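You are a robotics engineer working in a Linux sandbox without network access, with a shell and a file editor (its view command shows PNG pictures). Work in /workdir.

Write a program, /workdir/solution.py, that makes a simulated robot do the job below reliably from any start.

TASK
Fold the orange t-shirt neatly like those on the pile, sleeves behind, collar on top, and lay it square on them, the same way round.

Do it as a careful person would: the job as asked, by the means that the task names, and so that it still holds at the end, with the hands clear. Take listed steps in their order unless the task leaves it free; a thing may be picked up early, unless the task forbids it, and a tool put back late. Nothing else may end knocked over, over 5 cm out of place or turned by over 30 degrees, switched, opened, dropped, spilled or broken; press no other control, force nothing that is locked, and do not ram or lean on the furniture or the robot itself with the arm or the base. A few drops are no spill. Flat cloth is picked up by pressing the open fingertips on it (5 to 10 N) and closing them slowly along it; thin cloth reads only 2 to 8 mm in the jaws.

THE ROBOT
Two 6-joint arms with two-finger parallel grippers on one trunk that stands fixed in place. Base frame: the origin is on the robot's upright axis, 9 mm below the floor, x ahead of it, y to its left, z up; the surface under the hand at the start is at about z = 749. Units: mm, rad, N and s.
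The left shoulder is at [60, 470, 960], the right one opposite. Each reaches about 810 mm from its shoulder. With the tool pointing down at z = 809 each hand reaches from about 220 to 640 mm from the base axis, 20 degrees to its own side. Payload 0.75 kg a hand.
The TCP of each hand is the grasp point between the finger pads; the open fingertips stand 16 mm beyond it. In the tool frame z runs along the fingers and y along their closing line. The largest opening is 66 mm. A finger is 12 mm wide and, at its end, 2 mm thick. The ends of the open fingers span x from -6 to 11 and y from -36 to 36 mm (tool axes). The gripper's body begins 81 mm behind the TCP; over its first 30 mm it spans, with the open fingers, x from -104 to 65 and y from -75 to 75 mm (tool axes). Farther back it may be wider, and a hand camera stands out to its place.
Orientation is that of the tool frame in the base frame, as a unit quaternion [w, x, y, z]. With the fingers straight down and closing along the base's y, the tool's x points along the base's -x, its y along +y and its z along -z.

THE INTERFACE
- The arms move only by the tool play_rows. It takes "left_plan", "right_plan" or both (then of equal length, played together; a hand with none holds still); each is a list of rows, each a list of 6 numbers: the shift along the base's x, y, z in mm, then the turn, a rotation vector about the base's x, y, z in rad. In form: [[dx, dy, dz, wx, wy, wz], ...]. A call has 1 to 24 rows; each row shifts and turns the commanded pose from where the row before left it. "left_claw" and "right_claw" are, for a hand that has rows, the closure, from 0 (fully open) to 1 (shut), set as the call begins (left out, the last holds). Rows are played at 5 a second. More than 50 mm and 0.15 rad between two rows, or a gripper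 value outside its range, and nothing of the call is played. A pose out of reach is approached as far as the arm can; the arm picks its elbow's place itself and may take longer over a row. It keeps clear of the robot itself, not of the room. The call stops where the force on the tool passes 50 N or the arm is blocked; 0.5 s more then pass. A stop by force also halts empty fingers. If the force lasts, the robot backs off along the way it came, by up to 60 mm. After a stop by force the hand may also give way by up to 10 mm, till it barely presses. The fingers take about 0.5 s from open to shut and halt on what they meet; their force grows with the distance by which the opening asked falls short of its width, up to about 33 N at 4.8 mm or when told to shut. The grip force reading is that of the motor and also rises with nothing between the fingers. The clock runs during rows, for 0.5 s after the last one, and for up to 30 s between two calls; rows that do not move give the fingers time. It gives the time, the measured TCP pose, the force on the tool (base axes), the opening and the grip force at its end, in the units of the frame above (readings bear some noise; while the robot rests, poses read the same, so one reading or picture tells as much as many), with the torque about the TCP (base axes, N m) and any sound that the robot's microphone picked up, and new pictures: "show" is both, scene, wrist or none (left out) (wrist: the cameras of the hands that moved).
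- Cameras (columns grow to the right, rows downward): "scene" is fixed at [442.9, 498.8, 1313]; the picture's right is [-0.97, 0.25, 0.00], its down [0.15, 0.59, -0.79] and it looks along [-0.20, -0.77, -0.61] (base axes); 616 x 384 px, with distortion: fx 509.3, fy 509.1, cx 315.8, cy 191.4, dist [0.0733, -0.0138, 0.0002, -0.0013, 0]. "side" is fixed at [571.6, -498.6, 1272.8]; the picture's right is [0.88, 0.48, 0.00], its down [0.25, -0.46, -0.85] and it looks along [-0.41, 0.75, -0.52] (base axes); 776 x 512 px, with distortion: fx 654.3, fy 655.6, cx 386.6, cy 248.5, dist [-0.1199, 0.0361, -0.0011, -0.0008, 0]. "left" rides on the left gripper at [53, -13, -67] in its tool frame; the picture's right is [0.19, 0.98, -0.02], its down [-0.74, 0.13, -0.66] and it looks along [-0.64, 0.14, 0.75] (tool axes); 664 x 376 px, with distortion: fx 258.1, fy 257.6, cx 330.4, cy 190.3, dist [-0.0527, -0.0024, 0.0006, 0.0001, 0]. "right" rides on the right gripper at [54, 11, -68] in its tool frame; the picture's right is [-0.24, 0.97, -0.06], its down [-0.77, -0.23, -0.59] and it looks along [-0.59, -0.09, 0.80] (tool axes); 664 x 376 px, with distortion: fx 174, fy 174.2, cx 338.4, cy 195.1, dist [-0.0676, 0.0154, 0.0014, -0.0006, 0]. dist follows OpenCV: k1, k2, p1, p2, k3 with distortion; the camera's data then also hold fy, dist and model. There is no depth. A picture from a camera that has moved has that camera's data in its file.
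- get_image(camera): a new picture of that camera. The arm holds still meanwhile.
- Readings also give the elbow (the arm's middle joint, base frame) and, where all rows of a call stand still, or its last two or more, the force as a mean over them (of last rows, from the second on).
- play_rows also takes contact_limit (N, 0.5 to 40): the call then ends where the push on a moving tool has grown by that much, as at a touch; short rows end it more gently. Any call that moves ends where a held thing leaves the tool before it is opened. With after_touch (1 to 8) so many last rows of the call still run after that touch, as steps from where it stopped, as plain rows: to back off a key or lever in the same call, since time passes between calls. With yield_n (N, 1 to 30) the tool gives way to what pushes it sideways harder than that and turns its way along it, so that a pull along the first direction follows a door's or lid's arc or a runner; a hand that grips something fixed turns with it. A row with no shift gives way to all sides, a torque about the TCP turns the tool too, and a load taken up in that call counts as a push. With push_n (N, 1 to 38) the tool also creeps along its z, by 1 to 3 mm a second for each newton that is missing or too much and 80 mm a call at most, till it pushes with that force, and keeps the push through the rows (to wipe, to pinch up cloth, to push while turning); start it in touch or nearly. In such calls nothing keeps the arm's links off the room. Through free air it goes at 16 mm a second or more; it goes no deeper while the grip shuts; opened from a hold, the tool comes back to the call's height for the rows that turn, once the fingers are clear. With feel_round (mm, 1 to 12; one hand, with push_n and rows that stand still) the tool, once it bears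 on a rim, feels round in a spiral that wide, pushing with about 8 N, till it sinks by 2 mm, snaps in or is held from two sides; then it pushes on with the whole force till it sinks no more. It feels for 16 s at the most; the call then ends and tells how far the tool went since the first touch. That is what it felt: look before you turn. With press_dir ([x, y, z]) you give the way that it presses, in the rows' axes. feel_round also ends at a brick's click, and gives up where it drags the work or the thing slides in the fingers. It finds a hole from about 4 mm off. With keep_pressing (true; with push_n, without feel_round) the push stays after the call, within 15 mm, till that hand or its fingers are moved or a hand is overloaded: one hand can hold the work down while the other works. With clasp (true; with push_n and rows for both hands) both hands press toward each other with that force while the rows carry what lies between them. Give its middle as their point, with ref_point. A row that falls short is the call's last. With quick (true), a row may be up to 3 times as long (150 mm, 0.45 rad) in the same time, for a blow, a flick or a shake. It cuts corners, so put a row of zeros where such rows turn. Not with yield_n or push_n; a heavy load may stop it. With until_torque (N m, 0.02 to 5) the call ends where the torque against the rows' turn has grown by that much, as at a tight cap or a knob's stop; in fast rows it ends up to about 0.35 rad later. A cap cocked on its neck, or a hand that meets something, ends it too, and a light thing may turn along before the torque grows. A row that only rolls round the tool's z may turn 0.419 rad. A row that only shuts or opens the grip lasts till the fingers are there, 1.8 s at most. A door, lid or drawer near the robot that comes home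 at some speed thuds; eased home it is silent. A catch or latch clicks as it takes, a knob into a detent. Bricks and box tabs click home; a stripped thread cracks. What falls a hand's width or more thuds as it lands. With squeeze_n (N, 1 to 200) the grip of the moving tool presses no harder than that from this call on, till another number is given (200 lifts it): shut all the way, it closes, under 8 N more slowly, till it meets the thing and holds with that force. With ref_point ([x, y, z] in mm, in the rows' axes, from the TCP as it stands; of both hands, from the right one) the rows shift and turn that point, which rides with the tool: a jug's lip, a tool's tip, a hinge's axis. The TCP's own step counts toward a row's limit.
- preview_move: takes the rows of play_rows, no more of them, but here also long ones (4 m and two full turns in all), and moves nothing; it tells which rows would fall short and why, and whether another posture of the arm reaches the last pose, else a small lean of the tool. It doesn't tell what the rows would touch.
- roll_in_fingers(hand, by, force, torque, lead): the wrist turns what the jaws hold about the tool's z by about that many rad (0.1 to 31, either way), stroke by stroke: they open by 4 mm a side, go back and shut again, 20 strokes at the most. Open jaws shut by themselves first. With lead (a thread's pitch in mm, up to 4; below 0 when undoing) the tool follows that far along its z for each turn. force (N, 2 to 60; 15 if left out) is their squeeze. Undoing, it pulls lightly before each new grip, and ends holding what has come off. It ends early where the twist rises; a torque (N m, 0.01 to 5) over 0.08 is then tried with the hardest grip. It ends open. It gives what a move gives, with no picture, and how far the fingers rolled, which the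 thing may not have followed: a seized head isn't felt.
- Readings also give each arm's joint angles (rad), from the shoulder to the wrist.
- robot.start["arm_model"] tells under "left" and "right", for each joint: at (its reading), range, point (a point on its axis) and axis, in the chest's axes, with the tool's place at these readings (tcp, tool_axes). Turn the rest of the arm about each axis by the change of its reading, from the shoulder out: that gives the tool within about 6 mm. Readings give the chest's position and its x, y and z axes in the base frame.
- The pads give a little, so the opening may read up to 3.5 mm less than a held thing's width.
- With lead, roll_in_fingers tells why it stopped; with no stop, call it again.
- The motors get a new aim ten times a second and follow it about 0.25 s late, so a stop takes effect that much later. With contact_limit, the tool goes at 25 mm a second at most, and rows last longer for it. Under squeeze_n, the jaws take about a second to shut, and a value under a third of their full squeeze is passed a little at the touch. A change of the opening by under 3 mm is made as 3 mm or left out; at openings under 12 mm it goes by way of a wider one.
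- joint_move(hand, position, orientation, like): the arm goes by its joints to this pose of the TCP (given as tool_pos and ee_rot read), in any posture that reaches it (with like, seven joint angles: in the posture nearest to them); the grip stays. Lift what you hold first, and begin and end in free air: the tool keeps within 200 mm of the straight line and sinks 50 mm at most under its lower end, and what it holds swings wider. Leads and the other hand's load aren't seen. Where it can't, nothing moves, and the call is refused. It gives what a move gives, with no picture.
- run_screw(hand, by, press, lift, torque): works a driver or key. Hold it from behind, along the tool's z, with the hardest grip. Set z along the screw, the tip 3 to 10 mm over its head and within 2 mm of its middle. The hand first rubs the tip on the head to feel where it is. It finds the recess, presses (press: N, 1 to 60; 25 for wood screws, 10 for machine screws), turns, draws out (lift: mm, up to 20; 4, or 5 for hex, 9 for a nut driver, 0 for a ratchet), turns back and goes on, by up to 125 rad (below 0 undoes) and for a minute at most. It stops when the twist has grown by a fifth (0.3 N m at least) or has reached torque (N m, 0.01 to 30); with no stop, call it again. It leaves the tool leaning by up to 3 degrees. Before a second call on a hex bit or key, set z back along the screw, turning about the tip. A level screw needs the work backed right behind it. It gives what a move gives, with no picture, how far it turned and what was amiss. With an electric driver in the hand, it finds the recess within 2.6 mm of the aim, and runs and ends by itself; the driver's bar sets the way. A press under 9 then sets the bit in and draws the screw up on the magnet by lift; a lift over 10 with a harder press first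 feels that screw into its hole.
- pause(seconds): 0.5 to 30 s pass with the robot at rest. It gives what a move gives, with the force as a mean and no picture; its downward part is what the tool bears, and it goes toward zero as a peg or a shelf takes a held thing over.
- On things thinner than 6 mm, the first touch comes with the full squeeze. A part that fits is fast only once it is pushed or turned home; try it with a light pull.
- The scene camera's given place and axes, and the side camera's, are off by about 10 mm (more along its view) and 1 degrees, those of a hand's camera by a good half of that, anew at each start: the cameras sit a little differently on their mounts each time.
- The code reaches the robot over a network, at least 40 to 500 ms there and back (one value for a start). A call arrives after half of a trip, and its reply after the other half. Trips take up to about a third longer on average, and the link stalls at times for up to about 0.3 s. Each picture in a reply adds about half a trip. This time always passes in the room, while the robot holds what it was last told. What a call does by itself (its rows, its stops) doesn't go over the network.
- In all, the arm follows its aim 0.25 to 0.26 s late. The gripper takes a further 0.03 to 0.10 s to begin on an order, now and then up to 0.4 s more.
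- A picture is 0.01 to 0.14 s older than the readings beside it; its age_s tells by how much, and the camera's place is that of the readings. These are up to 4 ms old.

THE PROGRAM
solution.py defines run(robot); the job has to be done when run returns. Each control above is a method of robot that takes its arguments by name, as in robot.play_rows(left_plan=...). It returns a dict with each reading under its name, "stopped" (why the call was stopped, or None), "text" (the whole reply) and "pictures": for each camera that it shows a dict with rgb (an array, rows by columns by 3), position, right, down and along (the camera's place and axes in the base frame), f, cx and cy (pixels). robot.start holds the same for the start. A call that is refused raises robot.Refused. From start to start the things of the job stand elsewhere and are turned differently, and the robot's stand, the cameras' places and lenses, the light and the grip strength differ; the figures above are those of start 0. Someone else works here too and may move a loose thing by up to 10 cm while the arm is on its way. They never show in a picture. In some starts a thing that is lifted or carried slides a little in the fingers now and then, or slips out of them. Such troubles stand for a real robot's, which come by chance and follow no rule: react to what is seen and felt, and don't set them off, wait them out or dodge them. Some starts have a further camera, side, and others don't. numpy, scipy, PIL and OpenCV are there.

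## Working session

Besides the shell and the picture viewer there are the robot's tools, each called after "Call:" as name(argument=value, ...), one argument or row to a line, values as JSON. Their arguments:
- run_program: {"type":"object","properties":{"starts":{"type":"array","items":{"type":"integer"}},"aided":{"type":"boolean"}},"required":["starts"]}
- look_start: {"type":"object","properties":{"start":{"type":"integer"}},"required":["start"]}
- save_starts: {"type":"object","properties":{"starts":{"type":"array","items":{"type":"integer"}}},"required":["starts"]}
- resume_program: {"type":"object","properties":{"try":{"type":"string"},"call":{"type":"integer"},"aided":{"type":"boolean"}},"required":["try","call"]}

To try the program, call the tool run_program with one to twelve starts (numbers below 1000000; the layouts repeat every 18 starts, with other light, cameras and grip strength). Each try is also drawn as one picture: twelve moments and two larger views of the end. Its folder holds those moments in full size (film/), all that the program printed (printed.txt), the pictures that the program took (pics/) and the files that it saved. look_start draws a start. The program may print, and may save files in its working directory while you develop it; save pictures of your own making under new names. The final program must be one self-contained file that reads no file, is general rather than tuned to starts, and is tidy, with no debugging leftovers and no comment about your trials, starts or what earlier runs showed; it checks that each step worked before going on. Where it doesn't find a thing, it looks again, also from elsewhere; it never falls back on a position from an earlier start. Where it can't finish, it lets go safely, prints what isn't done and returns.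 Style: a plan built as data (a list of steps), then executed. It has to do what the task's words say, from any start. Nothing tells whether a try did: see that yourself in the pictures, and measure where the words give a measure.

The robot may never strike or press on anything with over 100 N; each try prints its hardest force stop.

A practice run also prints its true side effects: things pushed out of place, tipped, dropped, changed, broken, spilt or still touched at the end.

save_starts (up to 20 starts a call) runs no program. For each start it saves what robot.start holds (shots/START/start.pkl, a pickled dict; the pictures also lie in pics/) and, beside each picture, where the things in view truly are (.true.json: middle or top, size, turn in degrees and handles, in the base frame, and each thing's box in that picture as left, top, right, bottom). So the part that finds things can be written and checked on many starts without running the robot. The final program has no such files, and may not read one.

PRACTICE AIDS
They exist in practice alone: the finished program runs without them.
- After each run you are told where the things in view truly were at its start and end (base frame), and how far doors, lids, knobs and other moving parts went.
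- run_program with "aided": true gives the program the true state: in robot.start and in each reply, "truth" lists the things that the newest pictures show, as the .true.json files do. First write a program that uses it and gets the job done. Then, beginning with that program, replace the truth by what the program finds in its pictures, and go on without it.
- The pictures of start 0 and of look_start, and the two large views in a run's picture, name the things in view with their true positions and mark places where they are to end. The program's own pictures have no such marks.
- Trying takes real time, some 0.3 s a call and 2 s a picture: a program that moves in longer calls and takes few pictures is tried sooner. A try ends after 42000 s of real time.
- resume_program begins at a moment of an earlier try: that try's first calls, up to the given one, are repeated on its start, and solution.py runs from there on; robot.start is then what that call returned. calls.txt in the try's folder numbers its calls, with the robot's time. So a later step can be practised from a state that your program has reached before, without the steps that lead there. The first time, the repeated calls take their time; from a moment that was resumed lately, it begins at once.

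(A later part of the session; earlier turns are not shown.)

```bash
cd /workdir && cat src/d_job.py
```

```text
# ---------------------------------------------------------------- the job

# Heights over the table (mm) between which each thing's edge is looked for.
FLAT, STRIP, PACKET, PILE, ON_PILE = (2,), (3, 9), (4, 14), (14, 30), (46, 54)
PILE_TOP = 41.0

# Where the hands look from to measure the flat shirt: x, y aside, height, heading inward, lean.
MEASURING_POSES = [(300, 150, 380, 20, 5), (260, 130, 260, 0, 10), (450, 140, 200, -90, -25),
                   (330, 140, 150, 0, 0), (330, 220, 120, 90, 10), (520, 220, 150, 130, 0),
                   (420, 250, 330, 90, 15)]
WORK_MIDDLE = np.array([460.0, 50.0])


class Job:
    """What is known of the shirt and the pile, with the moves that fold and the checks that follow them."""

    def __init__(self, robot):
        self.hands = Hands(robot)
        self.table = 740.0          # a first guess; measured with the shirt
        self.shirt = None           # frame in the hem's middle, headed toward the collar
        self.scale = np.ones(2)
        self.cloth = None           # the shirt's patch, as last seen
        self.packet = None          # the folded shirt's box, headed toward the collar
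        self.pile = None            # the pile's box, headed toward the collars
        self.pile_patch = None
        self.home = None            # the frame in which the pile belongs
        self.width = None           # what the shirt is folded to

    # ------------------------------------------------ looking

    def spot(self, place, colour, heights, within=200):
        """The patch nearest to a place in the newest pictures, or None."""
        patches = find_patches(self.hands.views(), colour, self.table + np.array(heights))
        patches = sorted(patches, key=lambda patch: np.linalg.norm(patch.middle - place))
        return patches[0] if patches and np.linalg.norm(patches[0].middle - place) < within else None

    def survey(self, place, colour, heights):
        """Looks at a place with both hands, from elsewhere too if the thing doesn't show."""
        for x, aside, height in ((340, 210, 300), (270, 270, 360), (430, 260, 300)):
            poses = {}
            for hand in HANDS:
                tip = np.array([x, place[1] + SIDE[hand] * aside, self.table + height])
                way = place - tip[:2]
                tilt = np.arctan2(np.linalg.norm(way) + 55, height + 90) - 38 * DEG
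                poses[hand] = Pose(tip, lean(way, tilt) * yawed(heading(way)))
            self.hands.swing(poses, opening=JAW, show="both")
            patch = self.spot(place, colour, heights)
            if patch:
                return patch
        raise Failed("the cameras don't show the cloth")

    def look_down(self, frame):
        """Looks at a folded shirt's place from above, between the right hand's fingers."""
        yaw = wrap(2 * frame.angle) / 2
        pose = Pose(above(frame.origin - 50 * unit(yaw), self.table + 280), yawed(yaw))
        self.hands.swing({"right": pose}, opening=JAW, show="both")

    def measure_shirt(self):
        """Measures the flat shirt from many sides, and by it the errors of the arms and cameras."""
        hands, sightings = self.hands, []
        for errors in [hands.scene_errors] + [arm.errors for arm in hands.arms.values()]:
            errors[:] = 0
        for spot in MEASURING_POSES:
            x, aside, height, inward, tilt = spot
            yaws = {hand: -SIDE[hand] * inward * DEG for hand in HANDS}
            hands.swing({hand: Pose(np.array([x, 30 + SIDE[hand] * aside, self.table + height]),
                                    lean(unit(yaw), tilt * DEG) * yawed(yaw)) for hand, yaw in yaws.items()},
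                        opening=JAW, hold=1, show="both" if spot is MEASURING_POSES[-1] else "wrist")
            for view in hands.views():
                rays = view.edge_rays(view.blobs_near(orange_mask(view.rgb), self.table, WORK_MIDDLE, 380), 6)
                if len(rays) > 20:
                    sightings.append((view, rays))
        if len(sightings) < 6:
            raise Failed("the cameras don't show the orange shirt")
        points = np.vstack([view.on_plane(rays, self.table)[0] for view, rays in sightings])
        guesses = [Frame(np.median(points, axis=0), turn * DEG).moved(-LENGTH / 2) for turn in range(0, 360, 45)]
        rough = place_shirt(points, 1, guesses)[0]
        shirt, z, scale, misses = calibrate(hands.arms.values(), sightings, rough, self.table)
        note("cal", shirt.origin, shirt.angle / DEG, z, scale * 100, np.array(misses))
        if max(misses) > 4:
            raise Failed("the pictures of the shirt don't agree")
        self.shirt, self.table, self.scale = shirt, z - FLAT[0], scale
        self.cloth = (self.spot(shirt.at(LENGTH / 2, 0), orange_mask, FLAT)
                      or self.survey(shirt.at(LENGTH / 2, 0), orange_mask, FLAT))

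    def find_pile(self):
        """Finds the pile where it belongs, its size and the end at which its collars lie."""
        places = [self.home] if self.home else []
        for place in places + [Frame((420, -380), -0.5), Frame((330, -520), -1.0), Frame((580, -300), 0)]:
            for within in (300, 80):
                self.look_down(place)
                patch = self.spot(place.origin, pile_mask, PILE, within)
                if not patch:
                    break
                box = fit_box(patch, 0)
                if box.width > box.length:
                    box = fit_box(patch, box.frame.angle + np.pi / 2)
                place = box.frame
            if patch and 0.4 < box.length / LENGTH < 0.6 and 0.33 < box.width / LENGTH < 0.5:
                break
        else:
            raise Failed("the cameras don't show the pile")
        front, rear = collar_marks(self.hands.views()[0], box, self.table + PILE_TOP)
        note("pile", box, front * 1000, rear * 1000)
        if rear > 1.3 * front:
            box = box._replace(frame=box.frame.moved(0, turn=np.pi))
        self.pile, self.pile_patch, self.home = box, patch, box.frame
        self.width = self.width or np.clip(box.width, 172, 184)

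    def see_shirt(self, folds):
        """Finds the shirt again after so many side folds; tells whether they lie where they should."""
        self.cloth = self.survey(self.shirt.at(LENGTH / 2, 0), orange_mask, STRIP if folds == 2 else FLAT)
        if folds == 2:
            box = fit_box(self.cloth, self.shirt.angle)
            self.shirt = box.frame.moved(-box.length / 2)
            note("strip", box)
            return abs(box.width - self.width) < 25 and abs(box.length - LENGTH) < 40
        guesses = [self.shirt, Frame(self.cloth.middle, self.shirt.angle).moved(-LENGTH / 2, 45 * folds)]
        self.shirt, fold, miss = place_shirt(self.cloth.edge, self.scale, guesses, *[self.width / 2] * folds)
        note("shirt", self.shirt.origin, self.shirt.angle / DEG, fold, miss)
        return miss < 8 and (not folds or np.abs(fold - self.width / 2).max() < 25)

    # ------------------------------------------------ handling cloth

    def hover(self, poses, opening, patch):
        """Brings the hands over their places, and makes sure that the cloth still lies there."""
        self.hands.swing(poses, opening=opening, show="both")
        if has_moved(patch, self.hands.views()):
            raise Failed("the cloth was moved")
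        self.hands.true_up(poses)

    def holding(self):
        return all(self.hands.opening(hand) > 1.0 for hand in HANDS)

    def pinch(self, rise=0.0):
        self.hands.shift(HANDS, rise * UP, opening=0, hold=2, pace=5, show=SHOW)
        if not self.holding():
            raise Failed("the fingers closed on nothing")

    def haul(self, *stages, pace=40):
        """Takes held cloth along paths; if a hand loses it on the way, the other lays it back."""
        done = [dict(self.hands.aim)]
        for stage in stages:
            if not self.holding():
                self.hands.follow(done[::-1], pace=pace)
                raise Failed("the cloth slipped out of the fingers")
            self.hands.follow(stage, pace=pace, show=SHOW2)
            done += stage

    def let_go(self):
        """Opens the hands a little and lifts those that are near the table."""
        self.hands.shift(HANDS, opening=max(24, *map(self.hands.opening, HANDS)), hold=1)
        self.hands.go({hand: Pose(above(aim.tip, max(aim.tip[2], self.table + 130)), aim.rot)
                       for hand, aim in self.hands.aim.items()}, pace=30)

    def at_sides(self, frame, u, height, v, skew, tilt, roll):
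        """Both hands at u and v to either side, leaning inward by tilt and ahead by skew, rolled (deg)."""
        poses = {}
        for hand, side in SIDE.items():
            inward = frame.angle - side * (90 - skew) * DEG
            poses[hand] = Pose(above(frame.at(u, side * v), self.table + height),
                               lean(unit(inward), tilt * DEG) * yawed(inward + side * roll * DEG))
        return poses

    def between_edges(self, frame, u):
        """The frame midway between the cloth's side edges at u, and how far they lie from it."""
        edges = side_edges(self.cloth, frame, u)
        return frame.moved(u, (edges["left"] - edges["right"]) / 2), (edges["left"] + edges["right"]) / 2

    # ------------------------------------------------ folding

    def slide_shirt(self, folds, goal, presses, yaws, bulge=(0, 0)):
        """Presses on the shirt with both hands and slides it into the frame goal."""
        start, end = self.shirt.moved(LENGTH / 2), goal.moved(LENGTH / 2)

        def poses(share, heights):
            frame = start.toward(end, share)
            frame = Frame(frame.origin + np.sin(np.pi * share) * np.array(bulge), frame.angle).moved(-LENGTH / 2)
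            turn = wrap(frame.angle - end.angle)
            return {hand: self.hands.arms[hand].within_reach(
                Pose(above(frame.at(*presses[hand]), heights[hand]), yawed(yaws[hand] * DEG + turn)), True)
                for hand in HANDS}

        self.hover(poses(0, dict.fromkeys(HANDS, self.table + 60)), 40, self.cloth)
        self.hands.press(HANDS, 62 - 3 * folds, 6)
        heights = {hand: self.hands.aim[hand].tip[2] for hand in HANDS}
        stages = 6 + int(abs(wrap(end.angle - start.angle)) / 0.16)
        self.shirt = goal
        self.hands.follow([poses(share, heights) for share in np.linspace(0, 1, stages + 1)[1:]])
        self.hands.shift(HANDS, 70 * UP)

    def shirt_slid(self, folds, goal, **_):
        return self.see_shirt(folds) and self.shirt.moved(LENGTH / 2).near(goal.moved(LENGTH / 2), 30, 8)

    def fold_side(self, side):
        """Pinches the cuff and the hem's corner on one side and lays them over onto the back."""
        opening, bite, low = VAR["w"], VAR["a"], VAR["low"]
        shirt, out = self.shirt, side * unit(self.shirt.angle + np.pi / 2)
        edges = {"left": self.scale * (315, 238), "right": self.scale * (50, 166)}
        yaws = {"left": shirt.angle - np.pi, "right": shirt.angle}
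        drawn = shirt.moved(0, side * opening / 2)      # the closing fingers draw the shirt outward

        def poses(turn, height, tilt=0.0, inward=0.0):
            result = {}
            for hand, (u, v) in edges.items():
                radius = v - bite - self.width / 2 - 10
                place = drawn.at(u, side * (v - bite - radius * (1 - np.cos(turn)) - inward))
                result[hand] = Pose(above(place, self.table + height + 0.8 * radius * np.sin(turn)),
                                    lean(out, tilt * DEG) * yawed(yaws[hand]))
            return result

        self.hover({hand: self.hands.arms[hand].within_reach(pose, True) for hand, pose in poses(0, 40).items()},
                   opening, self.cloth)
        self.hands.press(HANDS, 46, 9)
        self.pinch(1)
        arc = [poses(np.pi * t, 5 + 10 * t, 30 * max(0, 2 * t - 1)) for t in np.linspace(0, 1, 13)[1:]]
        self.shirt = drawn
        self.haul(arc[:4], arc[4:])
        self.hands.shift(HANDS, opening=20, hold=1)
        self.hands.follow([poses(np.pi, low, 30, 30), poses(np.pi, 80, 30, 45)], pace=20)

    def side_folded(self, side):
        return self.see_shirt(1 if side > 0 else 2)

    def fold_across(self):
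        """Takes the strip by its shoulders and lays its upper half over, the collar just past the hem."""
        strip, grip, opening = fit_box(self.cloth, self.shirt.angle + np.pi), 34, 44
        lane, half = self.between_edges(strip.frame, grip - strip.length / 2)
        self.hover(self.at_sides(lane, 0, 40, half + 12 - opening / 2, 2, 12, -90), opening, self.cloth)
        self.hands.press(HANDS, 38, 7)
        self.pinch(-4)
        v, hem = half - 8, strip.length - grip
        if VAR["cross"] == "drag":
            self.haul([self.at_sides(lane, *row) for row in curve(
                [(0, 8, v, 2, 12, -90), (5, 70, v, 5, 18, -65), (30, 140, v, 5, 28, -30), (70, 195, v, 5, 34, 0)])])
            self.hands.shift(HANDS, show="both")
            seen = self.spot(lane.at(170, 0), orange_mask, STRIP)
            along, across = lane.local(seen.edge).T
            hem = np.median(along[(along > 200) & (np.abs(across) < 60)])
            note("hem", hem)
            end = hem + 16 - grip
            self.haul([self.at_sides(lane, *row) for row in curve(
                [(70, 195, v, 5, 34, 0), (end - 140, 168, v, 8, 34, 10), (end - 90, 128, v, 12, 34, 25),
                 (end - 35, 72, v, 16, 36, 55), (end + 6, 24, v, 20, 38, 85)])])
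            skew = 20
        else:
            end = hem + 16 - grip
            skew = 35
            arc = [self.at_sides(lane, (end + 6) * (1 - np.cos(np.pi * t)) / 2, 14 + 8 * t + VAR["cross"] * np.sin(np.pi * t), v,
                                 np.interp(t, (0, .3, 1), (2, 25, 35)), np.interp(t, (0, .25, .6, 1), (12, 22, 25, 38)),
                                 np.interp(t, (0, .5, 1), (-90, 70, 85))) for t in np.linspace(0, 1, 19)[1:]]
            self.haul(arc[:6], arc[6:12], arc[12:])
            self.hands.press(HANDS, 8, 5)
            height = np.mean([self.hands.aim[hand].tip[2] for hand in HANDS]) - self.table
            lane, skew = Frame((515, 75), 0).moved(-end), 20
            self.hands.go(self.at_sides(lane, end + 6, height, v, skew, 38, 85), pace=20)
        self.hands.shift(HANDS, opening=20, hold=1)
        self.hands.follow([self.at_sides(lane, end + 6, 32, v + 34, skew, 38, 85),
                           self.at_sides(lane, end, 95, v + 55, skew, 38, 85)], pace=25)
        self.shirt = Frame(lane.at(end + grip, 0), self.shirt.angle)

    def folded_across(self):
        self.cloth = self.survey(self.shirt.at(LENGTH / 4, 0), orange_mask, PACKET)
        self.packet = fit_box(self.cloth, self.shirt.angle + np.pi)
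        note("packet", self.packet)
        return self.packet.length < 0.62 * LENGTH

    # ------------------------------------------------ stacking

    def slide_pile(self, goal, depth):
        """Presses the right hand's open fingers into the pile, down to depth, and slides it into the frame goal."""
        start, end = self.pile.frame.moved(5), goal.moved(5)
        end.origin += 18 * normed(end.origin - start.origin)        # the soft pile trails the fingers
        turn = wrap(end.angle - start.angle)
        middle_yaw = wrap(2 * (start.angle + turn / 2)) / 2

        def pose(share, height):
            tip = above(start.toward(end, share).origin, self.table + height)
            upright = Pose(tip, yawed(middle_yaw + (share - 0.5) * turn))
            return {"right": self.hands.arms["right"].within_reach(upright, True)}

        parked = Pose(np.array([300, 280, self.table + 300]), yawed(-1.2))
        self.hover({"left": parked, **pose(0, depth + 65)}, JAW, self.pile_patch)
        self.hands.go(pose(0, depth), pace=20)
        self.pile = self.pile._replace(frame=goal)
        self.hands.follow([pose(share, depth) for share in np.linspace(0, 1, 7)[1:]], pace=30)
        self.hands.go(pose(1, depth + 80))

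    def fetch_pile(self, goal):
        if self.pile.frame is self.home:
            self.find_pile()
        self.slide_pile(goal, 28)

    def pile_fetched(self, goal):
        if self.pile.frame is self.home:
            return False
        self.cloth = self.survey((self.packet.frame.origin + goal.origin) / 2, orange_mask, PACKET)
        self.pile_patch = self.spot(goal.origin, pile_mask, PILE) or self.survey(goal.origin, pile_mask, PILE)
        self.packet = fit_box(self.cloth, self.packet.frame.angle)
        self.pile = fit_box(self.pile_patch, goal.angle)
        note("fetched", self.pile, self.packet)
        return self.pile.frame.near(goal, 35, 15)

    def stack(self):
        """Scoops up all layers at the folded shirt's shoulders, lets it hang and lays it out on the pile."""
        grip, opening, tilt, skew = 46, 58, 39, 14
        lane, half = self.between_edges(self.packet.frame, self.packet.length / 2 - grip)
        reach, rise = opening / 2 * unit(tilt * DEG)        # from the lower fingertip to the jaws' middle

        def scoop(depth, height):
            return self.at_sides(lane, (depth - 15) * np.tan(skew * DEG), height, half - depth - reach, skew, tilt, 90)

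        self.hover(scoop(-15, rise + 35), opening, self.cloth)
        self.hands.press(HANDS, 35, 5)
        self.hands.go({hand: Pose(above(pose.tip, self.hands.aim[hand].tip[2] + 0.6 * max(0, self.hands.push(hand) - 3)),
                                  pose.rot) for hand, pose in scoop(15, 0).items()}, pace=15)
        self.pinch()
        v, hang = half - 16, self.packet.length - grip
        top = PILE_TOP + hang + 45
        lift = [self.at_sides(lane, *row) for row in curve(
            [(0, 20, v - 8, skew, tilt, 90), (-15, 80, v - 4, 12, 42, 70), (-60, 150, v, 8, 48, 35),
             (-120, top - 45, v, 4, 50, 10), (-150, top, v, 0, 50, 0)])]
        over = self.pile.frame.moved(self.pile.length / 2 - grip)
        lay = [self.at_sides(over, u, PILE_TOP + height, *rest) for u, height, *rest in curve(
            [(20 - hang, hang + 45, v, 0, 50, 0), (5 - hang, hang + 35, v, 0, 50, 0), (22 - hang, hang - 2, v, 0, 50, 0),
             (-0.55 * hang, 0.8 * hang, v, 2, 48, 12), (-0.3 * hang, 0.58 * hang, v, 5, 45, 35),
             (-0.1 * hang, 0.32 * hang, v, 8, 42, 62), (5, 20, v, 10, 40, 88)])]
        self.haul(lift[:2], lift[2:], lay[1:4], lay[4:8], lay[8:], pace=32)
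        self.hands.shift(HANDS, opening=30, hold=1)
        self.hands.follow([self.at_sides(over, 0, PILE_TOP + 27, v + 37, 10, 40, 88),
                           self.at_sides(over, 0, PILE_TOP + 90, v + 57, 10, 30, 88)], pace=25)
        self.packet = self.packet._replace(frame=self.pile.frame)

    def stacked(self):
        if self.packet.frame is not self.pile.frame:
            self.pile_fetched(self.pile.frame)
            return False
        self.pile_patch = self.survey(self.pile.frame.origin, orange_mask, ON_PILE)
        note("stacked", fit_box(self.pile_patch, self.pile.frame.angle))
        return True

    def return_pile(self):
        self.slide_pile(self.home, 38)

    def pile_returned(self):
        self.look_down(self.pile.frame)
        self.pile_patch = self.spot(self.pile.frame.origin, orange_mask, ON_PILE)
        if not self.pile_patch:
            raise Failed("the cameras don't show the shirt on the pile")
        self.pile = fit_box(self.pile_patch, self.pile.frame.angle)
        note("returned", self.pile)
        return self.pile.frame.near(self.home, 28, 15)


# ---------------------------------------------------------------- the plan

Step = namedtuple("Step", "name act check details", defaults=(None, {}))


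def make_plan():
    lane = Frame((670, 70), np.pi) if VAR["cross"] == "drag" else Frame((640, 0), np.pi)
    return [
        Step("measure the shirt", Job.measure_shirt),
        Step("measure the pile", Job.find_pile),
        Step("turn the shirt crosswise", Job.slide_shirt, Job.shirt_slid,
             dict(folds=0, goal=Frame((495, -130), np.pi / 2), bulge=(20, 40),
                  presses={"left": (330, 130), "right": (75, -80)}, yaws={"left": 30, "right": 90})),
        Step("fold in the near side", Job.fold_side, Job.side_folded, dict(side=1)),
        Step("draw the shirt nearer", Job.slide_shirt, Job.shirt_slid,
             dict(folds=1, goal=Frame((315, -130), np.pi / 2),
                  presses={"left": (350, 55), "right": (70, 55)}, yaws={"left": -60, "right": 60})),
        Step("fold in the far side", Job.fold_side, Job.side_folded, dict(side=-1)),
        Step("turn the collar toward the robot", Job.slide_shirt, Job.shirt_slid,
             dict(folds=2, goal=lane, bulge=(20, 10),
                  presses={"left": (350, -50), "right": (160, 55)}, yaws={"left": 0, "right": 60})),
        Step("fold the shirt in half", Job.fold_across, Job.folded_across),
        Step("slide the pile within reach of both hands", Job.fetch_pile, Job.pile_fetched,
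             dict(goal=Frame((330, -150), 0))),
        Step("lay the shirt on the pile", Job.stack, Job.stacked),
        Step("slide the pile back to its place", Job.return_pile, Job.pile_returned),
    ]


def carry_out(job, step, tries=3):
    """Does a step, again if need be, until its check holds."""
    for _ in range(tries):
        trouble = None
        note("STEP", step.name)
        try:
            step.act(job, **step.details)
        except Failed as failure:
            trouble = failure
            note("TROUBLE", failure)
            job.let_go()
        if step.check(job, **step.details) if step.check else not trouble:
            return
        note("TROUBLE check")
    raise trouble or Failed("it doesn't look right afterwards")


def run(robot):
    job, plan = Job(robot), make_plan()
    for number, step in enumerate(plan):
        try:
            carry_out(job, step)
        except (Failed, robot.Refused) as failure:
            print(f"Could not {step.name}: {failure}.")
            print("Not done: " + "; ".join(left.name for left in plan[number:]) + ".")
            return
    print("The orange shirt lies folded on the pile.")
```

```bash
cd /workdir && cat dev2.py var.py && cat mock2.py && cat sm lg looks.py crop.py && ls runs | tail -30
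```

```text
# ---- development harness (never part of the final program)
import pickle, base64, time, zlib, sys
np.set_printoptions(suppress=True, precision=1, linewidth=220)
LOG = open('log.txt', 'w')
def fmt(a):
    if isinstance(a, Box): return 'Box(%.0f,%.0f %.1f° %.0fx%.0f)' % (*a.frame.origin, a.frame.angle / DEG, a.length, a.width)
    return '%.1f' % a if isinstance(a, (float, np.floating)) else str(a)
def log(*a): LOG.write(' '.join(map(fmt, a)) + '\n'); LOG.flush()
TRUTH = {}; CALLS = [0]; T0 = time.time(); JOB = []; VAR = {}; SHOW = 'none'; SHOW2 = 'scene'; STEP = [-1, '']
class Spy:
    def __init__(s, robot):
        s.r = robot; s.start = robot.start; s.note(s.start); s.Refused = robot.Refused
    def note(s, r):
        for o in r.get('truth', []): TRUTH[o['name']] = o
    def __getattr__(s, name):
        def call(**k):
            r = getattr(s.r, name)(**k); CALLS[0] += 1; s.note(r); return r
        return call
_follow = Hands.follow
def follow(s, path, **how):
    f = sys._getframe(1); names = []
    while f and len(names) < 3: names.append(f.f_code.co_name); f = f.f_back
    try: _follow(s, path, **how)
    finally:
        r = s.reply
        for h in path[0]:
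            p = s.pose(h); a = s.aim[h]
            log(CALLS[0], '<'.join(n for n in names if n != 'go')[:24], h[0], 't', r['clock'], 'aim', a.tip.round(0), 'err', p.tip - a.tip, 'rot', (p.rot * a.rot.inv()).as_rotvec() / DEG,
                'z', (100 * a.rot.apply(UP)).round(), 'q', (np.array(r[h + '_joint angles'][4:]) / DEG).round(), 'Fz', r[h + '_contact_force'][2], 'w', r[h + '_grip_width'], r['stopped'] or '',
                [l[:160] for l in r['text'].split('\n') if 'short' in l] or '', round(time.time() - T0))
Hands.follow = follow
def plain(x):
    if isinstance(x, Frame): return ('F', x.origin, x.angle, id(x))
    if isinstance(x, Rot): return ('R', x.as_quat())
    if callable(x): return ('C', x.__name__)
    if hasattr(x, '_fields'): return ('N', type(x).__name__, [plain(y) for y in x])
    if isinstance(x, dict): return ('D', {k: plain(y) for k, y in x.items()})
    return ('V', x)
FRAMES = {}
def rich(x):
    k = x[0]
    if k == 'F': return FRAMES.setdefault(x[3], Frame(x[1], x[2]))
    if k == 'R': return Rot.from_quat(x[1])
    if k == 'C': return globals()[x[1]]
    if k == 'N': return globals()[x[1]](*map(rich, x[2]))
    if k == 'D': return {k: rich(y) for k, y in x[1].items()}
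    return x[1]
def note(tag, *a):
    job = JOB[0]; H = job.hands
    log('#', tag, *a, '@%d t%.0f' % (CALLS[0], H.reply['clock']))
    if tag == 'STEP':
        if a[0] != STEP[1]:
            STEP[:] = [s.name for s in _plan()].index(a[0]), a[0]
            pickle.dump(dict(step=a[0], call=CALLS[0], truth=dict(TRUTH), layout=VAR['layout'], job=plain({k: v for k, v in vars(job).items() if k != 'hands'}), hands=plain({k: getattr(H, k) for k in ('sent', 'aim', 'trim', 'scene_errors')}),
                         arms={h: vars(H.arms[h]) for h in HANDS}), open('state_%02d.pkl' % STEP[0], 'wb'))
    elif not tag.startswith('TROUBLE'):
        out = {}
        for v in H.views():
            place, axes = v.camera(); out[v.name] = dict(v.picture, position=place, right=axes[0], down=axes[1], along=axes[2])
        pickle.dump((out, dict(TRUTH), job.table), open('look_%d%s.pkl' % (STEP[0], tag), 'wb'))
        for n, o in TRUTH.items():
            if 'orange' in n or ('kids' in n and tag in ('pile', 'fetched', 'stacked', 'returned')): log('   TRUE', n[:12], str({k: o[k] for k in o if k not in ('name', 'box')}).replace('.0', '').replace(', ', ',').replace("'", ''))
def wrist_angles(arm, pose):
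    w, tool = arm.wrist(pose), pose.rot.apply(UP); out, sl = normed(w * [1, 1, 0]), arm.upper_arm_slope(w)
    fore = normed(w - arm.upper * (np.cos(sl) * out + np.sin(sl) * UP)); n = normed(np.cross(fore, tool)); p = np.cross(UP, out); y = pose.rot.apply([0, 1, 0])
    return np.array([np.arctan2(np.cross(p, n) @ fore, p @ n), np.arccos(fore @ tool), np.arctan2(np.cross(n, y) @ tool, n @ y)]) / DEG
_rows_to = Hands.rows_to
def rows_to(s, poses, pace):
    rows = _rows_to(s, poses, pace)
    for h in poses:
        q = wrist_angles(s.arms[h], s.aim[h]); extra = (s.aim[h].rot * poses[h].rot.inv()).magnitude() / DEG
        if abs(q[0]) > 140 or q[1] < 10 or abs(q[2]) > 168 or not s.arms[h].reaches(s.aim[h]) or (extra > 4 and s.aim[h].tip[2] < 800): log('   RISK', h, s.aim[h].tip.round(), q.round(), s.arms[h].reaches(s.aim[h]), extra)
    return rows
Hands.rows_to = rows_to
_init, _run, _plan = Job.__init__, run, make_plan
RESUME = None; LAST = 99
LAYOUTS = np.array([(426,54),(454,50),(434,71),(443,148),(419,124),(462,50),(437,25),(428,58),(502,137),(458,109),(453,52),(486,125),(491,-32),(496,137),(468,156),(513,161),(455,-81),(466,27)])
def init(s, robot):
    JOB.append(s)
    if not RESUME: return _init(s, robot)
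    Arm.__init__ = lambda a, start, hand: vars(a).update(RESUME['arms'][hand])
    _init(s, robot); vars(s).update(rich(RESUME['job'])); vars(s.hands).update(rich(RESUME['hands']))
Job.__init__ = init
def make_plan():
    plan = _plan()
    return plan[[s.name for s in plan].index(RESUME['step']) if RESUME else 0:LAST + 1]
def run(robot):
    if RESUME: TRUTH.update(RESUME['truth']); CALLS[0] = RESUME['call']
    spy = Spy(robot); o = TRUTH.get('orange t-shirt')
    VAR['layout'] = RESUME['layout'] if RESUME else int(np.linalg.norm(LAYOUTS - o['centre'][:2], axis=1).argmin()) if o else 0
    VAR.update(variant(VAR['layout'])); log('# VAR', VAR)
    _run(spy)
def variant(k):
    return dict([dict(w=56,a=35,low=25),dict(w=46,a=25,low=25),dict(w=46,a=25,low=15),dict(w=38,a=20,low=20)][k%4],cross=['drag',110,60][k%3])
"""dry run: a kinematic robot and ideal patches"""
import sys,os,pickle,numpy as np
from mock import Mock
from util import start,truth
n=int(sys.argv[1]); st=start(n); T=truth(n); st['truth']=list(T.values()); src=open('solution.py').read(); os.makedirs('/tmp/mock',exist_ok=True); os.chdir('/tmp/mock')
exec(compile(src,'/workdir/solution.py','exec'))
o=T['orange t-shirt']; oc=np.array(o['own_corners'])[:,:2]; hem=(oc[0]+oc[1])/2
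c=np.array(T['folded blue kids t-shirt']['corners'])[:,:2]; c=c[np.argsort(c[:,0])]; PF=Frame(c.mean(0),heading(c[2:].mean(0)-c[:2].mean(0)))
def patch(f,poly,colour,h):
    m=np.zeros(GRID.shape[:2],'u1'); cv2.fillPoly(m,[((f.origin+poly@f.axes-GRID[0,0])/CELL)[:,::-1].round().astype('i4')],1); m=m>0
    return Patch(m,GRID[m&~ndimage.binary_erosion(m)],GRID[m].mean(0),colour,h)
R=np.array([(1,1),(1,-1),(-1,-1),(-1,1)])*[107,88]
def find_patches(views,colour,h):
    j=JOB[0]; k=STEP[0]
    if colour is pile_mask or h[0]-j.table>40: return [patch(j.pile.frame if j.pile else PF,R,colour,h)]
    if h[0]-j.table==PACKET[0]: return [patch(j.packet.frame if j.packet else j.shirt.moved(107),R,colour,h)]
    P=shirt_outline(1); P[:,1]=np.clip(P[:,1],-88 if k>=5 else -999,88 if k>=3 else 999)
    return [patch(j.shirt.moved(110 if k==7 else 0),P,colour,h)]
def has_moved(*a): return False
def collar_marks(*a): return 2.,1.
def measure(j): j.shirt=Frame(hem,heading(np.array(o['neck'][:2])-hem)); j.table=750.; j.cloth=j.spot(hem,orange_mask,FLAT,999)
Job.measure_shirt=measure
run(Mock(st)); os.system("grep -E '^#|RISK' log.txt | grep -E 'STEP|RISK|TROUB|VAR'")
#!/usr/bin/env python
"""sm RUN [regex]: one line of notes for each start"""
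import sys,glob,re
pat=sys.argv[2] if len(sys.argv)>2 else '.'
for d in sorted(glob.glob(f'runs/{sys.argv[1]}_*'),key=lambda d:int(d.split('start')[1].split('_')[0])):
    L=[re.sub(r' +',' ',re.sub(r' t\d+$','',l[2:].strip())).replace('[ ','[') for l in open(d+'/log.txt') if l[0]=='#' and 'STEP' not in l and 'VAR' not in l and re.search(pat,l)]
    print(d.split('start')[1],'|'.join(re.sub(r'(\d\d)\.\d?',r'\1',l) for l in L))
#!/bin/sh
sed -E 's/\.0([],])/\1/g; s/\. / /g; s/\.\]/]/g; s/ +/ /g; s/\[ /[/g; s/<run//; s/<<module>//; s/ t [0-9.]+//; s/ rot \[[^]]*\]//; s/ [0-9]+$//; s/, /,/g' "$1" | cut -c1-${2:-260}
import sys
from util import *
run=sys.argv[1]; tags=sys.argv[2].split(','); S=float(sys.argv[3]); half=[float(x) for x in sys.argv[4].split(',')]
cols=[]
for d in sorted(glob.glob(f'runs/{run}_*'),key=lambda d:int(d.split('start')[1].split('_')[0])):
    col=[]
    for t in tags:
        t,c=t.split(':')
        try: pics,T,z=pickle.load(open(f'{d}/look_{t}.pkl','rb'))
        except Exception: col.append(np.zeros((len(np.arange(0,2*half[0],S)),len(np.arange(0,2*half[1],S)),3),'u1')); continue
        o=T['orange t-shirt']; x,y,zz=o['centre']
        im=ortho(pics[{'l':'left','r':'right','s':'scene'}[c]],zz,x-half[0],x+half[0],y-half[1],y+half[1],S)[...,::-1].copy()
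        cv2.putText(im,d.split('start')[1]+':'+t,(3,16),0,0.55,(255,0,0),2); col.append(im)
    cols.append(np.vstack(col))
n=int(sys.argv[5]) if len(sys.argv)>5 else len(cols)
while len(cols)%n: cols.append(cols[0]*0)
cv2.imwrite('v/m.png',np.vstack([np.hstack(cols[i:i+n]) for i in range(0,len(cols),n)]))
"""crop.py COLS W files: crops each picture round the orange cloth"""
import sys,cv2,numpy as np,os
exec(open('/workdir/src/a_geom.py').read()+open('/workdir/src/b_vision.py').read())
cols,w=int(sys.argv[1]),int(sys.argv[2]); ims=[]
for f in sys.argv[3:]:
    im=cv2.imread(f); m=orange_mask(im[...,::-1])&(im[...,2]>2.6*im[...,0].astype(float)); l,n=ndimage.label(m)
    if n:
        m=l==np.bincount(l.ravel())[1:].argmax()+1; y,x=np.nonzero(m); cx,cy=(x.min()+x.max())/2,(y.min()+y.max())/2
        s=max(np.ptp(x),np.ptp(y)*4/3)*1.25+30
    else: cx,cy,s=im.shape[1]/2,im.shape[0]/2,im.shape[1]
    k=w/s; im=cv2.warpAffine(im,np.array([[k,0,w/2-k*cx],[0,k,w*3/8-k*cy]]),(w,w*3//4),flags=cv2.INTER_CUBIC)
    p=f.split('/'); cv2.putText(im,(p[-3].split('start')[1]+':' if len(p)>2 else '')+p[-1][:-4],(3,14),0,0.45,(255,0,0),2); ims.append(im)
while len(ims)%cols: ims.append(ims[0]*0)
cv2.imwrite('/workdir/v/m.png',np.vstack([np.hstack(ims[i:i+cols]) for i in range(0,len(ims),cols)]))
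005_start3
005_start4
005_start5
005_start9
006_start2
007_start2
008_start2
009_start2
010_start2
011_start2
012_start2
013_start2
014_start2
015_start2
016_start2
017_start2
018_start2
019_start2
020_start0
020_start1
020_start10
020_start11
020_start2
020_start3
020_start4
020_start5
020_start6
020_start7
020_start8
020_start9
```

```bash
cd /workdir && cat e16.py && ./sm 020 | cut -c1-170 | head -150
```

```text
def centre(name): return np.array([o for n,o in TRUTH.items() if name in n][0]['centre'][:2])
def run(robot):
    H,z,off=setup(robot,2,ERR); pile=Frame((283,-399),19*DEG)
    f=Frame((481.5,10.7),-8.5*DEG); p=Frame((252,-38),-3*DEG); half=95; U=66
    scoop(H,z,{h:(f.at(U-12,SIDE[h]*half),f.angle-SIDE[h]*75*DEG,SIDE[h]*90) for h in HANDS},tilt=40,w=56,push=14)
    def V(h,f,u,dz,tilt,v,roll):
        s=SIDE[h]; return S(f.at(u,s*v),z+dz,f.angle-s*85*DEG,s*(90+roll),tilt)
    H.follow({h:[V(h,f,U,70,45,74,10),V(h,f,U,130,55,78,30),V(h,f,U-15,200,55,78,40)] for h in HANDS},pace=25,show='both'); snap(H,'hang',z)
    H.follow({h:[V(h,p,200,195,55,78,40)] for h in HANDS},pace=25,show='both'); snap(H,'over',z)
    H.follow({h:[V(h,p,160,178,55,78,40),V(h,p,112,145,55,78,35)] for h in HANDS},pace=20,show='both'); snap(H,'mid',z)
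    H.follow({h:[V(h,p,82,102,52,78,20),V(h,p,U,56,48,78,0)] for h in HANDS},pace=20,show='both')
    H.shift(HANDS,opening=30,hold=1)
    H.follow({h:[V(h,p,U,62,48,115,0),V(h,p,U,130,30,135,0)] for h in HANDS},pace=25)
    look(H,z+40,(350,0),'laid'); log(centre('blue kids'),centre('teal'))
0 cal [191 47] 1.5 750 [101 100] [0.3 0.3 0.5 0.5 0.6 0.4 0.5 0.7 0.9 1.2 1.4 1.8 0.5 0.8] @7|pile Box(365,-441 -30° 209x175) 5.7 2.3 @9|shirt [476 -133] 86 [1000 1000] 9
1 cal [237 119] -17 741 [100 99] [0.4 0.3 0.4 0.4 0.5 0.5 0.5 0.6 0.9 0.9 1. 1.2 0.7 0.6 0.6] @7|pile Box(323,-390 21° 209x178) 6.7 3.4 @9|shirt [482 -131] 87 [1000 1000]
2 cal [201 48] 4.9 733 [101 100] [0.3 0.3 0.5 0.5 0.8 0.4 0.4 0.7 0.9 0.8 1. 0.9 0.7 0.5 0.3] @7|pile Box(392,-360 19° 211x177) 5.7 2.4 @9|shirt [480 -129] 86 [1000 1000]
3 cal [203 145] 0.1 750 [100 100 ] [0.3 0.3 0.3 0.5 0.4 0.5 0.3 0.4 0.8 0.5 0.8 0.8 0.5 0.6 0.3] @7|pile Box(482,-294 21° 210x176) 6.3 2.5 @9|shirt [479 -122] 87 [1000 10
4 cal [185 131] -1.2 732 [101 100] [0.4 0.3 0.3 0.5 0.5 0.6 0.5 0.7 0.6 0.8 1.1 0.7 0.6 0.8 0.8] @7|pile Box(519,-326 4.5° 209x175) 5.8 2.4 @9|shirt [470 -135] 85 [1000 1
5 cal [229 32] 3.9 751 [100 99] [0.7 0.5 0.5 0.5 0.5 0.5 0.6 0.8 1. 1. 1.7 1. 0.9 0.5 0.5] @7|pile Box(343,-353 5.3° 210x175) 5.4 2.1 @9|shirt [480 -132 ] 86 [1000 1000] 
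6 cal [203 41] -4.0 749 [100 100] [0.4 0.4 0.4 0.5 0.6 0.6 0.4 0.8 0.8 1. 1.1 1.2 0.7 0.7 0.3] @7|pile Box(409,-428 56° 208x174) 5.1 1.9 @9|shirt [483 -131] 88 [1000 1000
7 cal [193 50 ] 1.9 738 [101 100] [0.4 0.4 0.3 0.3 0.8 0.3 0.5 0.5 1. 0.9 1.2 0.9 0.8 0.6 0.3] @7|pile Box(347,-404 10° 214x179) 6.2 2.3 @9|shirt [486 -130] 88 [1000 1000
8 cal [266 116] 4.6 739 [100 99] [0.3 0.3 0.2 0.4 0.7 0.4 0.3 0.4 0.6 0.6 0.9 0.7 0.5 0.4 0.4] @7|pile Box(497,-342 -4.1° 210x175) 5.8 2.3 @9|shirt [484 -120] 87 [1000 10
9 cal [227 122] -5.1 744 [100 100 ] [0.3 0.3 0.5 0.4 0.5 0.3 0.4 0.4 1. 0.7 1. 1. 0.5 0.6 0.3] @7|pile Box(547,-315 -16° 211x177) 5.7 2.0 @9|shirt [481 -125] 86 [1000 100
10 cal [217 57] -1.2 741 [100 100] [0.3 0.5 0.4 0.4 0.5 0.5 0.4 0.6 0.9 0.9 1.5 1.2 0.8 0.7 0.6] @7|pile Box(485,-394 14° 209x176) 5.5 2.2 @9|shirt [479 -126] 86 [1000 10
11 cal [258 91] 7.7 736 [100 99] [0.4 0.5 0.3 0.7 0.7 0.6 0.4 0.6 0.9 0.8 1.1 0.9 0.5 0.7 0.5] @7|pile Box(455,-281 6.6° 209x175) 5.2 2.0 @9|shirt [477 -124] 86 [1000 100
```

View /workdir/start0/pics/000_scene.png

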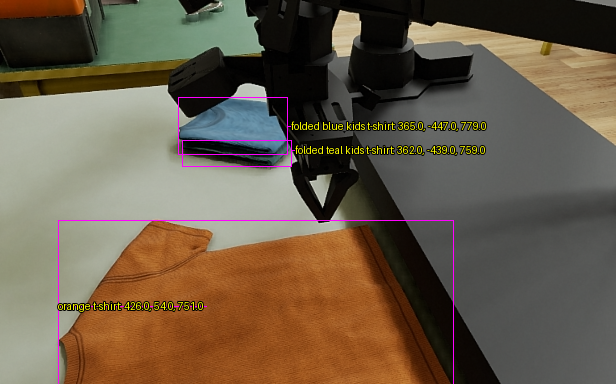

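View /workdir/start0/pics/000_side.png

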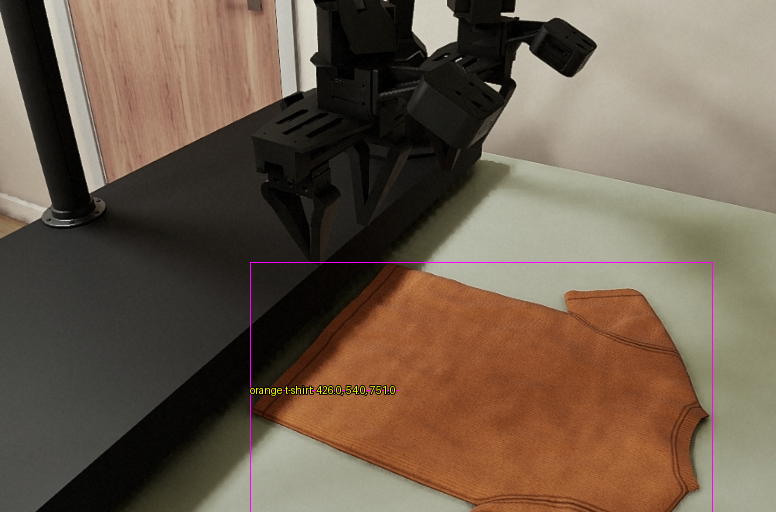

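```bash
cd /workdir && ./sm 020 | sed -E 's/cal [^|]*\|//' | cut -c1-1100; ls runs/020_start10 runs/016_start2 | head -80; cat shots/2/pics/*scene*.true.json | tr -d ' \n' | cut -c1-2500
```

```text
0 pile Box(365,-441 -30° 209x175) 5.7 2.3 @9|shirt [476 -133] 86 [1000 1000] 9.3 @15|TROUBLE check @15|shirt [495 -128] 90 [1000 1000] 11 @21|TROUBLE check @21|shirt [495 -127] 89 [1000 1000] 12 @27|TROUBLE check @27
1 pile Box(323,-390 21° 209x178) 6.7 3.4 @9|shirt [482 -131] 87 [1000 1000] 6.1 @15|shirt [449 -124] 85 [95 99] 3.5 @23|shirt [329 -131] 91 [209 87] 4.9 @30|TROUBLE check @30|shirt [320 -132] 90 [105 93] 4.5 @36|strip Box(337,84 90° 422x201) @44|strip Box(422,0 176° 417x187) @51|packet Box(444,66 -2.0° 202x206) @64|pile Box(324,-390 21° 207x178) 6.7 3.2 @66|fetched Box(315,-165 4.3° 210x174) Box(444,66 -1.1° 203x209) @71|TROUBLE stopped in row 3 (left hand): the force on the tool passed its limit at 50 N (the readings are from after the stop); the commanded pose is now the measured one @74|fetched Box(316,-165 3.1° 210x175) Box(445,67 -0.8° 204x208) @77|TROUBLE check @77|TROUBLE stopped in row 3 (left hand): the force on the tool passed its limit at 62 N (the readings are from after the stop); the commanded pose is now the measured one @83|fetched Box(317,-166 3.0° 210x175) Box(445,67 -0.7° 204x209) @86|TROUBLE check @86|stacked Box(347,-159 -1.6° 147x231) @101|returned Box(331,-204 16° 171x258) @106|TROUBLE check @106|TROUBLE the cloth was moved @107|returned Box(343,-202 5.7° 168x2
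2 pile Box(392,-360 19° 211x177) 5.7 2.4 @9|shirt [480 -129] 86 [1000 1000] 7.5 @14|shirt [452 -124] 85 [87 98] 4.5 @24|shirt [339 -139] 92 [102 170] 2.7 @30|TROUBLE check @30|shirt [315 -119] 89 [89 108] 2.6 @36|strip Box(330,92 87° 422x195) @44|strip Box(412,-12 168° 404x177) @51|TROUBLE check @51|strip Box(431,-8 174° 385x175) @58|TROUBLE check @58|strip Box(447,-3 178° 376x175) @65|TROUBLE check @65
3 pile Box(482,-294 21° 210x176) 6.3 2.5 @9|shirt [479 -122] 87 [1000 1000] 7.3 @15|shirt [448 -118] 85 [85 106] 3.5 @24|shirt [333 -129] 91 [100 111] 4.3 @30|TROUBLE the cloth was moved @31|strip Box(358,88 90° 418x270) @34|TROUBLE check @34|TROUBLE the cloth was moved @35|strip Box(357,88 91° 419x270) @38|TROUBLE check @38|TROUBLE the cloth was moved @39|strip Box(356,88 91° 418x270) @42|TROUBLE check @42
4 pile Box(519,-326 4.5° 209x175) 5.8 2.4 @9|shirt [470 -135] 85 [1000 1000] 11 @15|TROUBLE check @15|shirt [493 -124] 89 [1000 1000] 17 @21|TROUBLE check @21|shirt [488 -128] 88 [1000 1000] 19 @26|TROUBLE check @26
5 pile Box(343,-353 5.3° 210x175) 5.4 2.1 @9|shirt [480 -132 ] 86 [1000 1000] 7.9 @16|shirt [453 -123] 85 [95 94] 3.7 @28|shirt [331 -137] 91 [121 98] 3.0 @36|TROUBLE check @36|shirt [315 -125] 89 [116 94] 5.2 @44|TROUBLE check @44|shirt [318 -133] 90 [115 131] 2.4 @53|TROUBLE check @53
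6 pile Box(409,-428 56° 208x174) 5.1 1.9 @9|shirt [483 -131] 88 [1000 1000] 6.6 @15|shirt [453 -124] 87 [88 86] 3.3 @23|shirt [328 -134] 90 [103 101] 2.4 @29|strip Box(341,92 85° 422x188) @37|strip Box(456,66 175° 415x177) @45|hem 323 @51|packet Box(517,64 -3.5° 194x196) @55|pile Box(409,-428 56° 208x174) 5.0 1.9 @57|fetched Box(318,-157 7.2° 205x171) Box(518,67 -3.0° 196x194) @62|stacked Box(342,-142 5.7° 158x223) @74|returned Box(413,-397 45° 171x228) @79|TROUBLE check @79|returned Box(413,-413 45° 176x221) @84
7 pile Box(347,-404 10° 214x179) 6.2 2.3 @9|shirt [486 -130] 88 [1000 1000] 5.9 @14|shirt [455 -126] 86 [92 97] 3.0 @22|shirt [327 -123] 90 [111 107] 1.4 @29|TROUBLE an arm fell short of its pose @38
8 pile Box(497,-342 -4.1° 210x175) 5.8 2.3 @9|shirt [484 -120] 87 [1000 1000] 7.1 @15|shirt [438 -116] 84 [88 99] 3.9 @24|shirt [324 -134] 90 [101 118] 4.4 @31|TROUBLE check @31|shirt [320 -140] 91 [105 116] 2.8 @40|TROUBLE check @40|shirt [314 -132] 90 [103 117] 2.6 @48|TROUBLE check @48
9 pile Box(547,-315 -16° 211x177) 5.7 2.0 @9|shirt [481 -125] 86 [1000 1000] 7.2 @17|TROUBLE the cloth was moved @18|shirt [475 -116] 85 [868 48] 6.0 @21|TROUBLE check @21|TROUBLE the cloth was moved @22|shirt [476 -120] 85 [801 69] 6.4 @25|TROUBLE check @25|TROUBLE the cloth was moved @26|shirt [476 -120 ] 86 [921 48] 6.0 @29|TROUBLE check @29
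10 pile Box(485,-394 14° 209x176) 5.5 2.2 @9|shirt [479 -126] 86 [1000 1000] 6.5 @14|shirt [451 -120] 85 [98 90] 2.8 @23|shirt [326 -131] 89 [100 108] 4.9 @29|strip Box(343,87 86° 420x190) @37|strip Box(428,-5 174° 414x178) @45|packet Box(447,59 -4.1° 195x202) @57|pile Box(485,-394 14° 209x176) 5.5 2.2 @59|fetched Box(337,-167 4.3° 200x175) Box(447,59 -3.0° 197x204) @64|stacked Box(359,-159 0.8° 161x223) @77|returned Box(442,-314 9.1° 177x211) @82|TROUBLE check @82|TROUBLE the cloth was moved @83|returned Box(439,-308 8.1° 174x199) @86|TROUBLE check @86|returned Box(449,-317 0.8° 167x219) @91|TROUBLE check @91
11 pile Box(455,-281 6.6° 209x175) 5.2 2.0 @9|shirt [477 -124] 86 [1000 1000] 6.1 @16|TROUBLE an arm fell short of its pose @18|shirt [475 -119] 85 [769 76] 5.5 @21|TROUBLE check @21|TROUBLE an arm fell short of its pose @23|shirt [474 -117] 85 [815 62 ] 5.3 @26|TROUBLE check @26|TROUBLE an arm fell short of its pose @28|shirt [475 -118] 86 [895 49] 5.0 @31|TROUBLE check @31
runs/016_start2:
calls.txt
film
film.png
log.txt
look_hang.pkl
look_laid.pkl
look_mid.pkl
look_over.pkl
pics
printed.txt
solution.py

runs/020_start10:
calls.txt
film
film.png
log.txt
look_0cal.pkl
look_10returned.pkl
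look_1pile.pkl
look_2shirt.pkl
look_3shirt.pkl
look_4shirt.pkl
look_5strip.pkl
look_6strip.pkl
look_7packet.pkl
look_8fetched.pkl
look_8pile.pkl
look_9stacked.pkl
pics
printed.txt
solution.py
state_00.pkl
state_01.pkl
state_02.pkl
state_03.pkl
state_04.pkl
state_05.pkl
state_06.pkl
state_07.pkl
state_08.pkl
state_09.pkl
state_10.pkl
{"time_s":0.0,"things":[{"name":"oranget-shirt","centre":[434.0,71.0,735.0],"corners":[[569.0,-172.0,736.0],[528.0,331.0,736.0],[190.0,218.0,735.0],[217.0,-114.0,735.0]],"top_z":741.0,"own_corners":[[217.0,-114.0,735.0],[190.0,218.0,735.0],[528.0,331.0,736.0],[569.0,-172.0,736.0]],"lies_open":1.0,"neck":[636.0,87.0,734.0],"box":[72,187,435,391]},{"name":"foldedbluekidst-shirt","centre":[395.0,-358.0,763.0],"corners":[[310.0,-463.0,765.0],[509.0,-418.0,769.0],[448.0,-242.0,770.0],[265.0,-332.0,766.0]],"top_z":773.0,"box":[376,144,501,217]}]}
```

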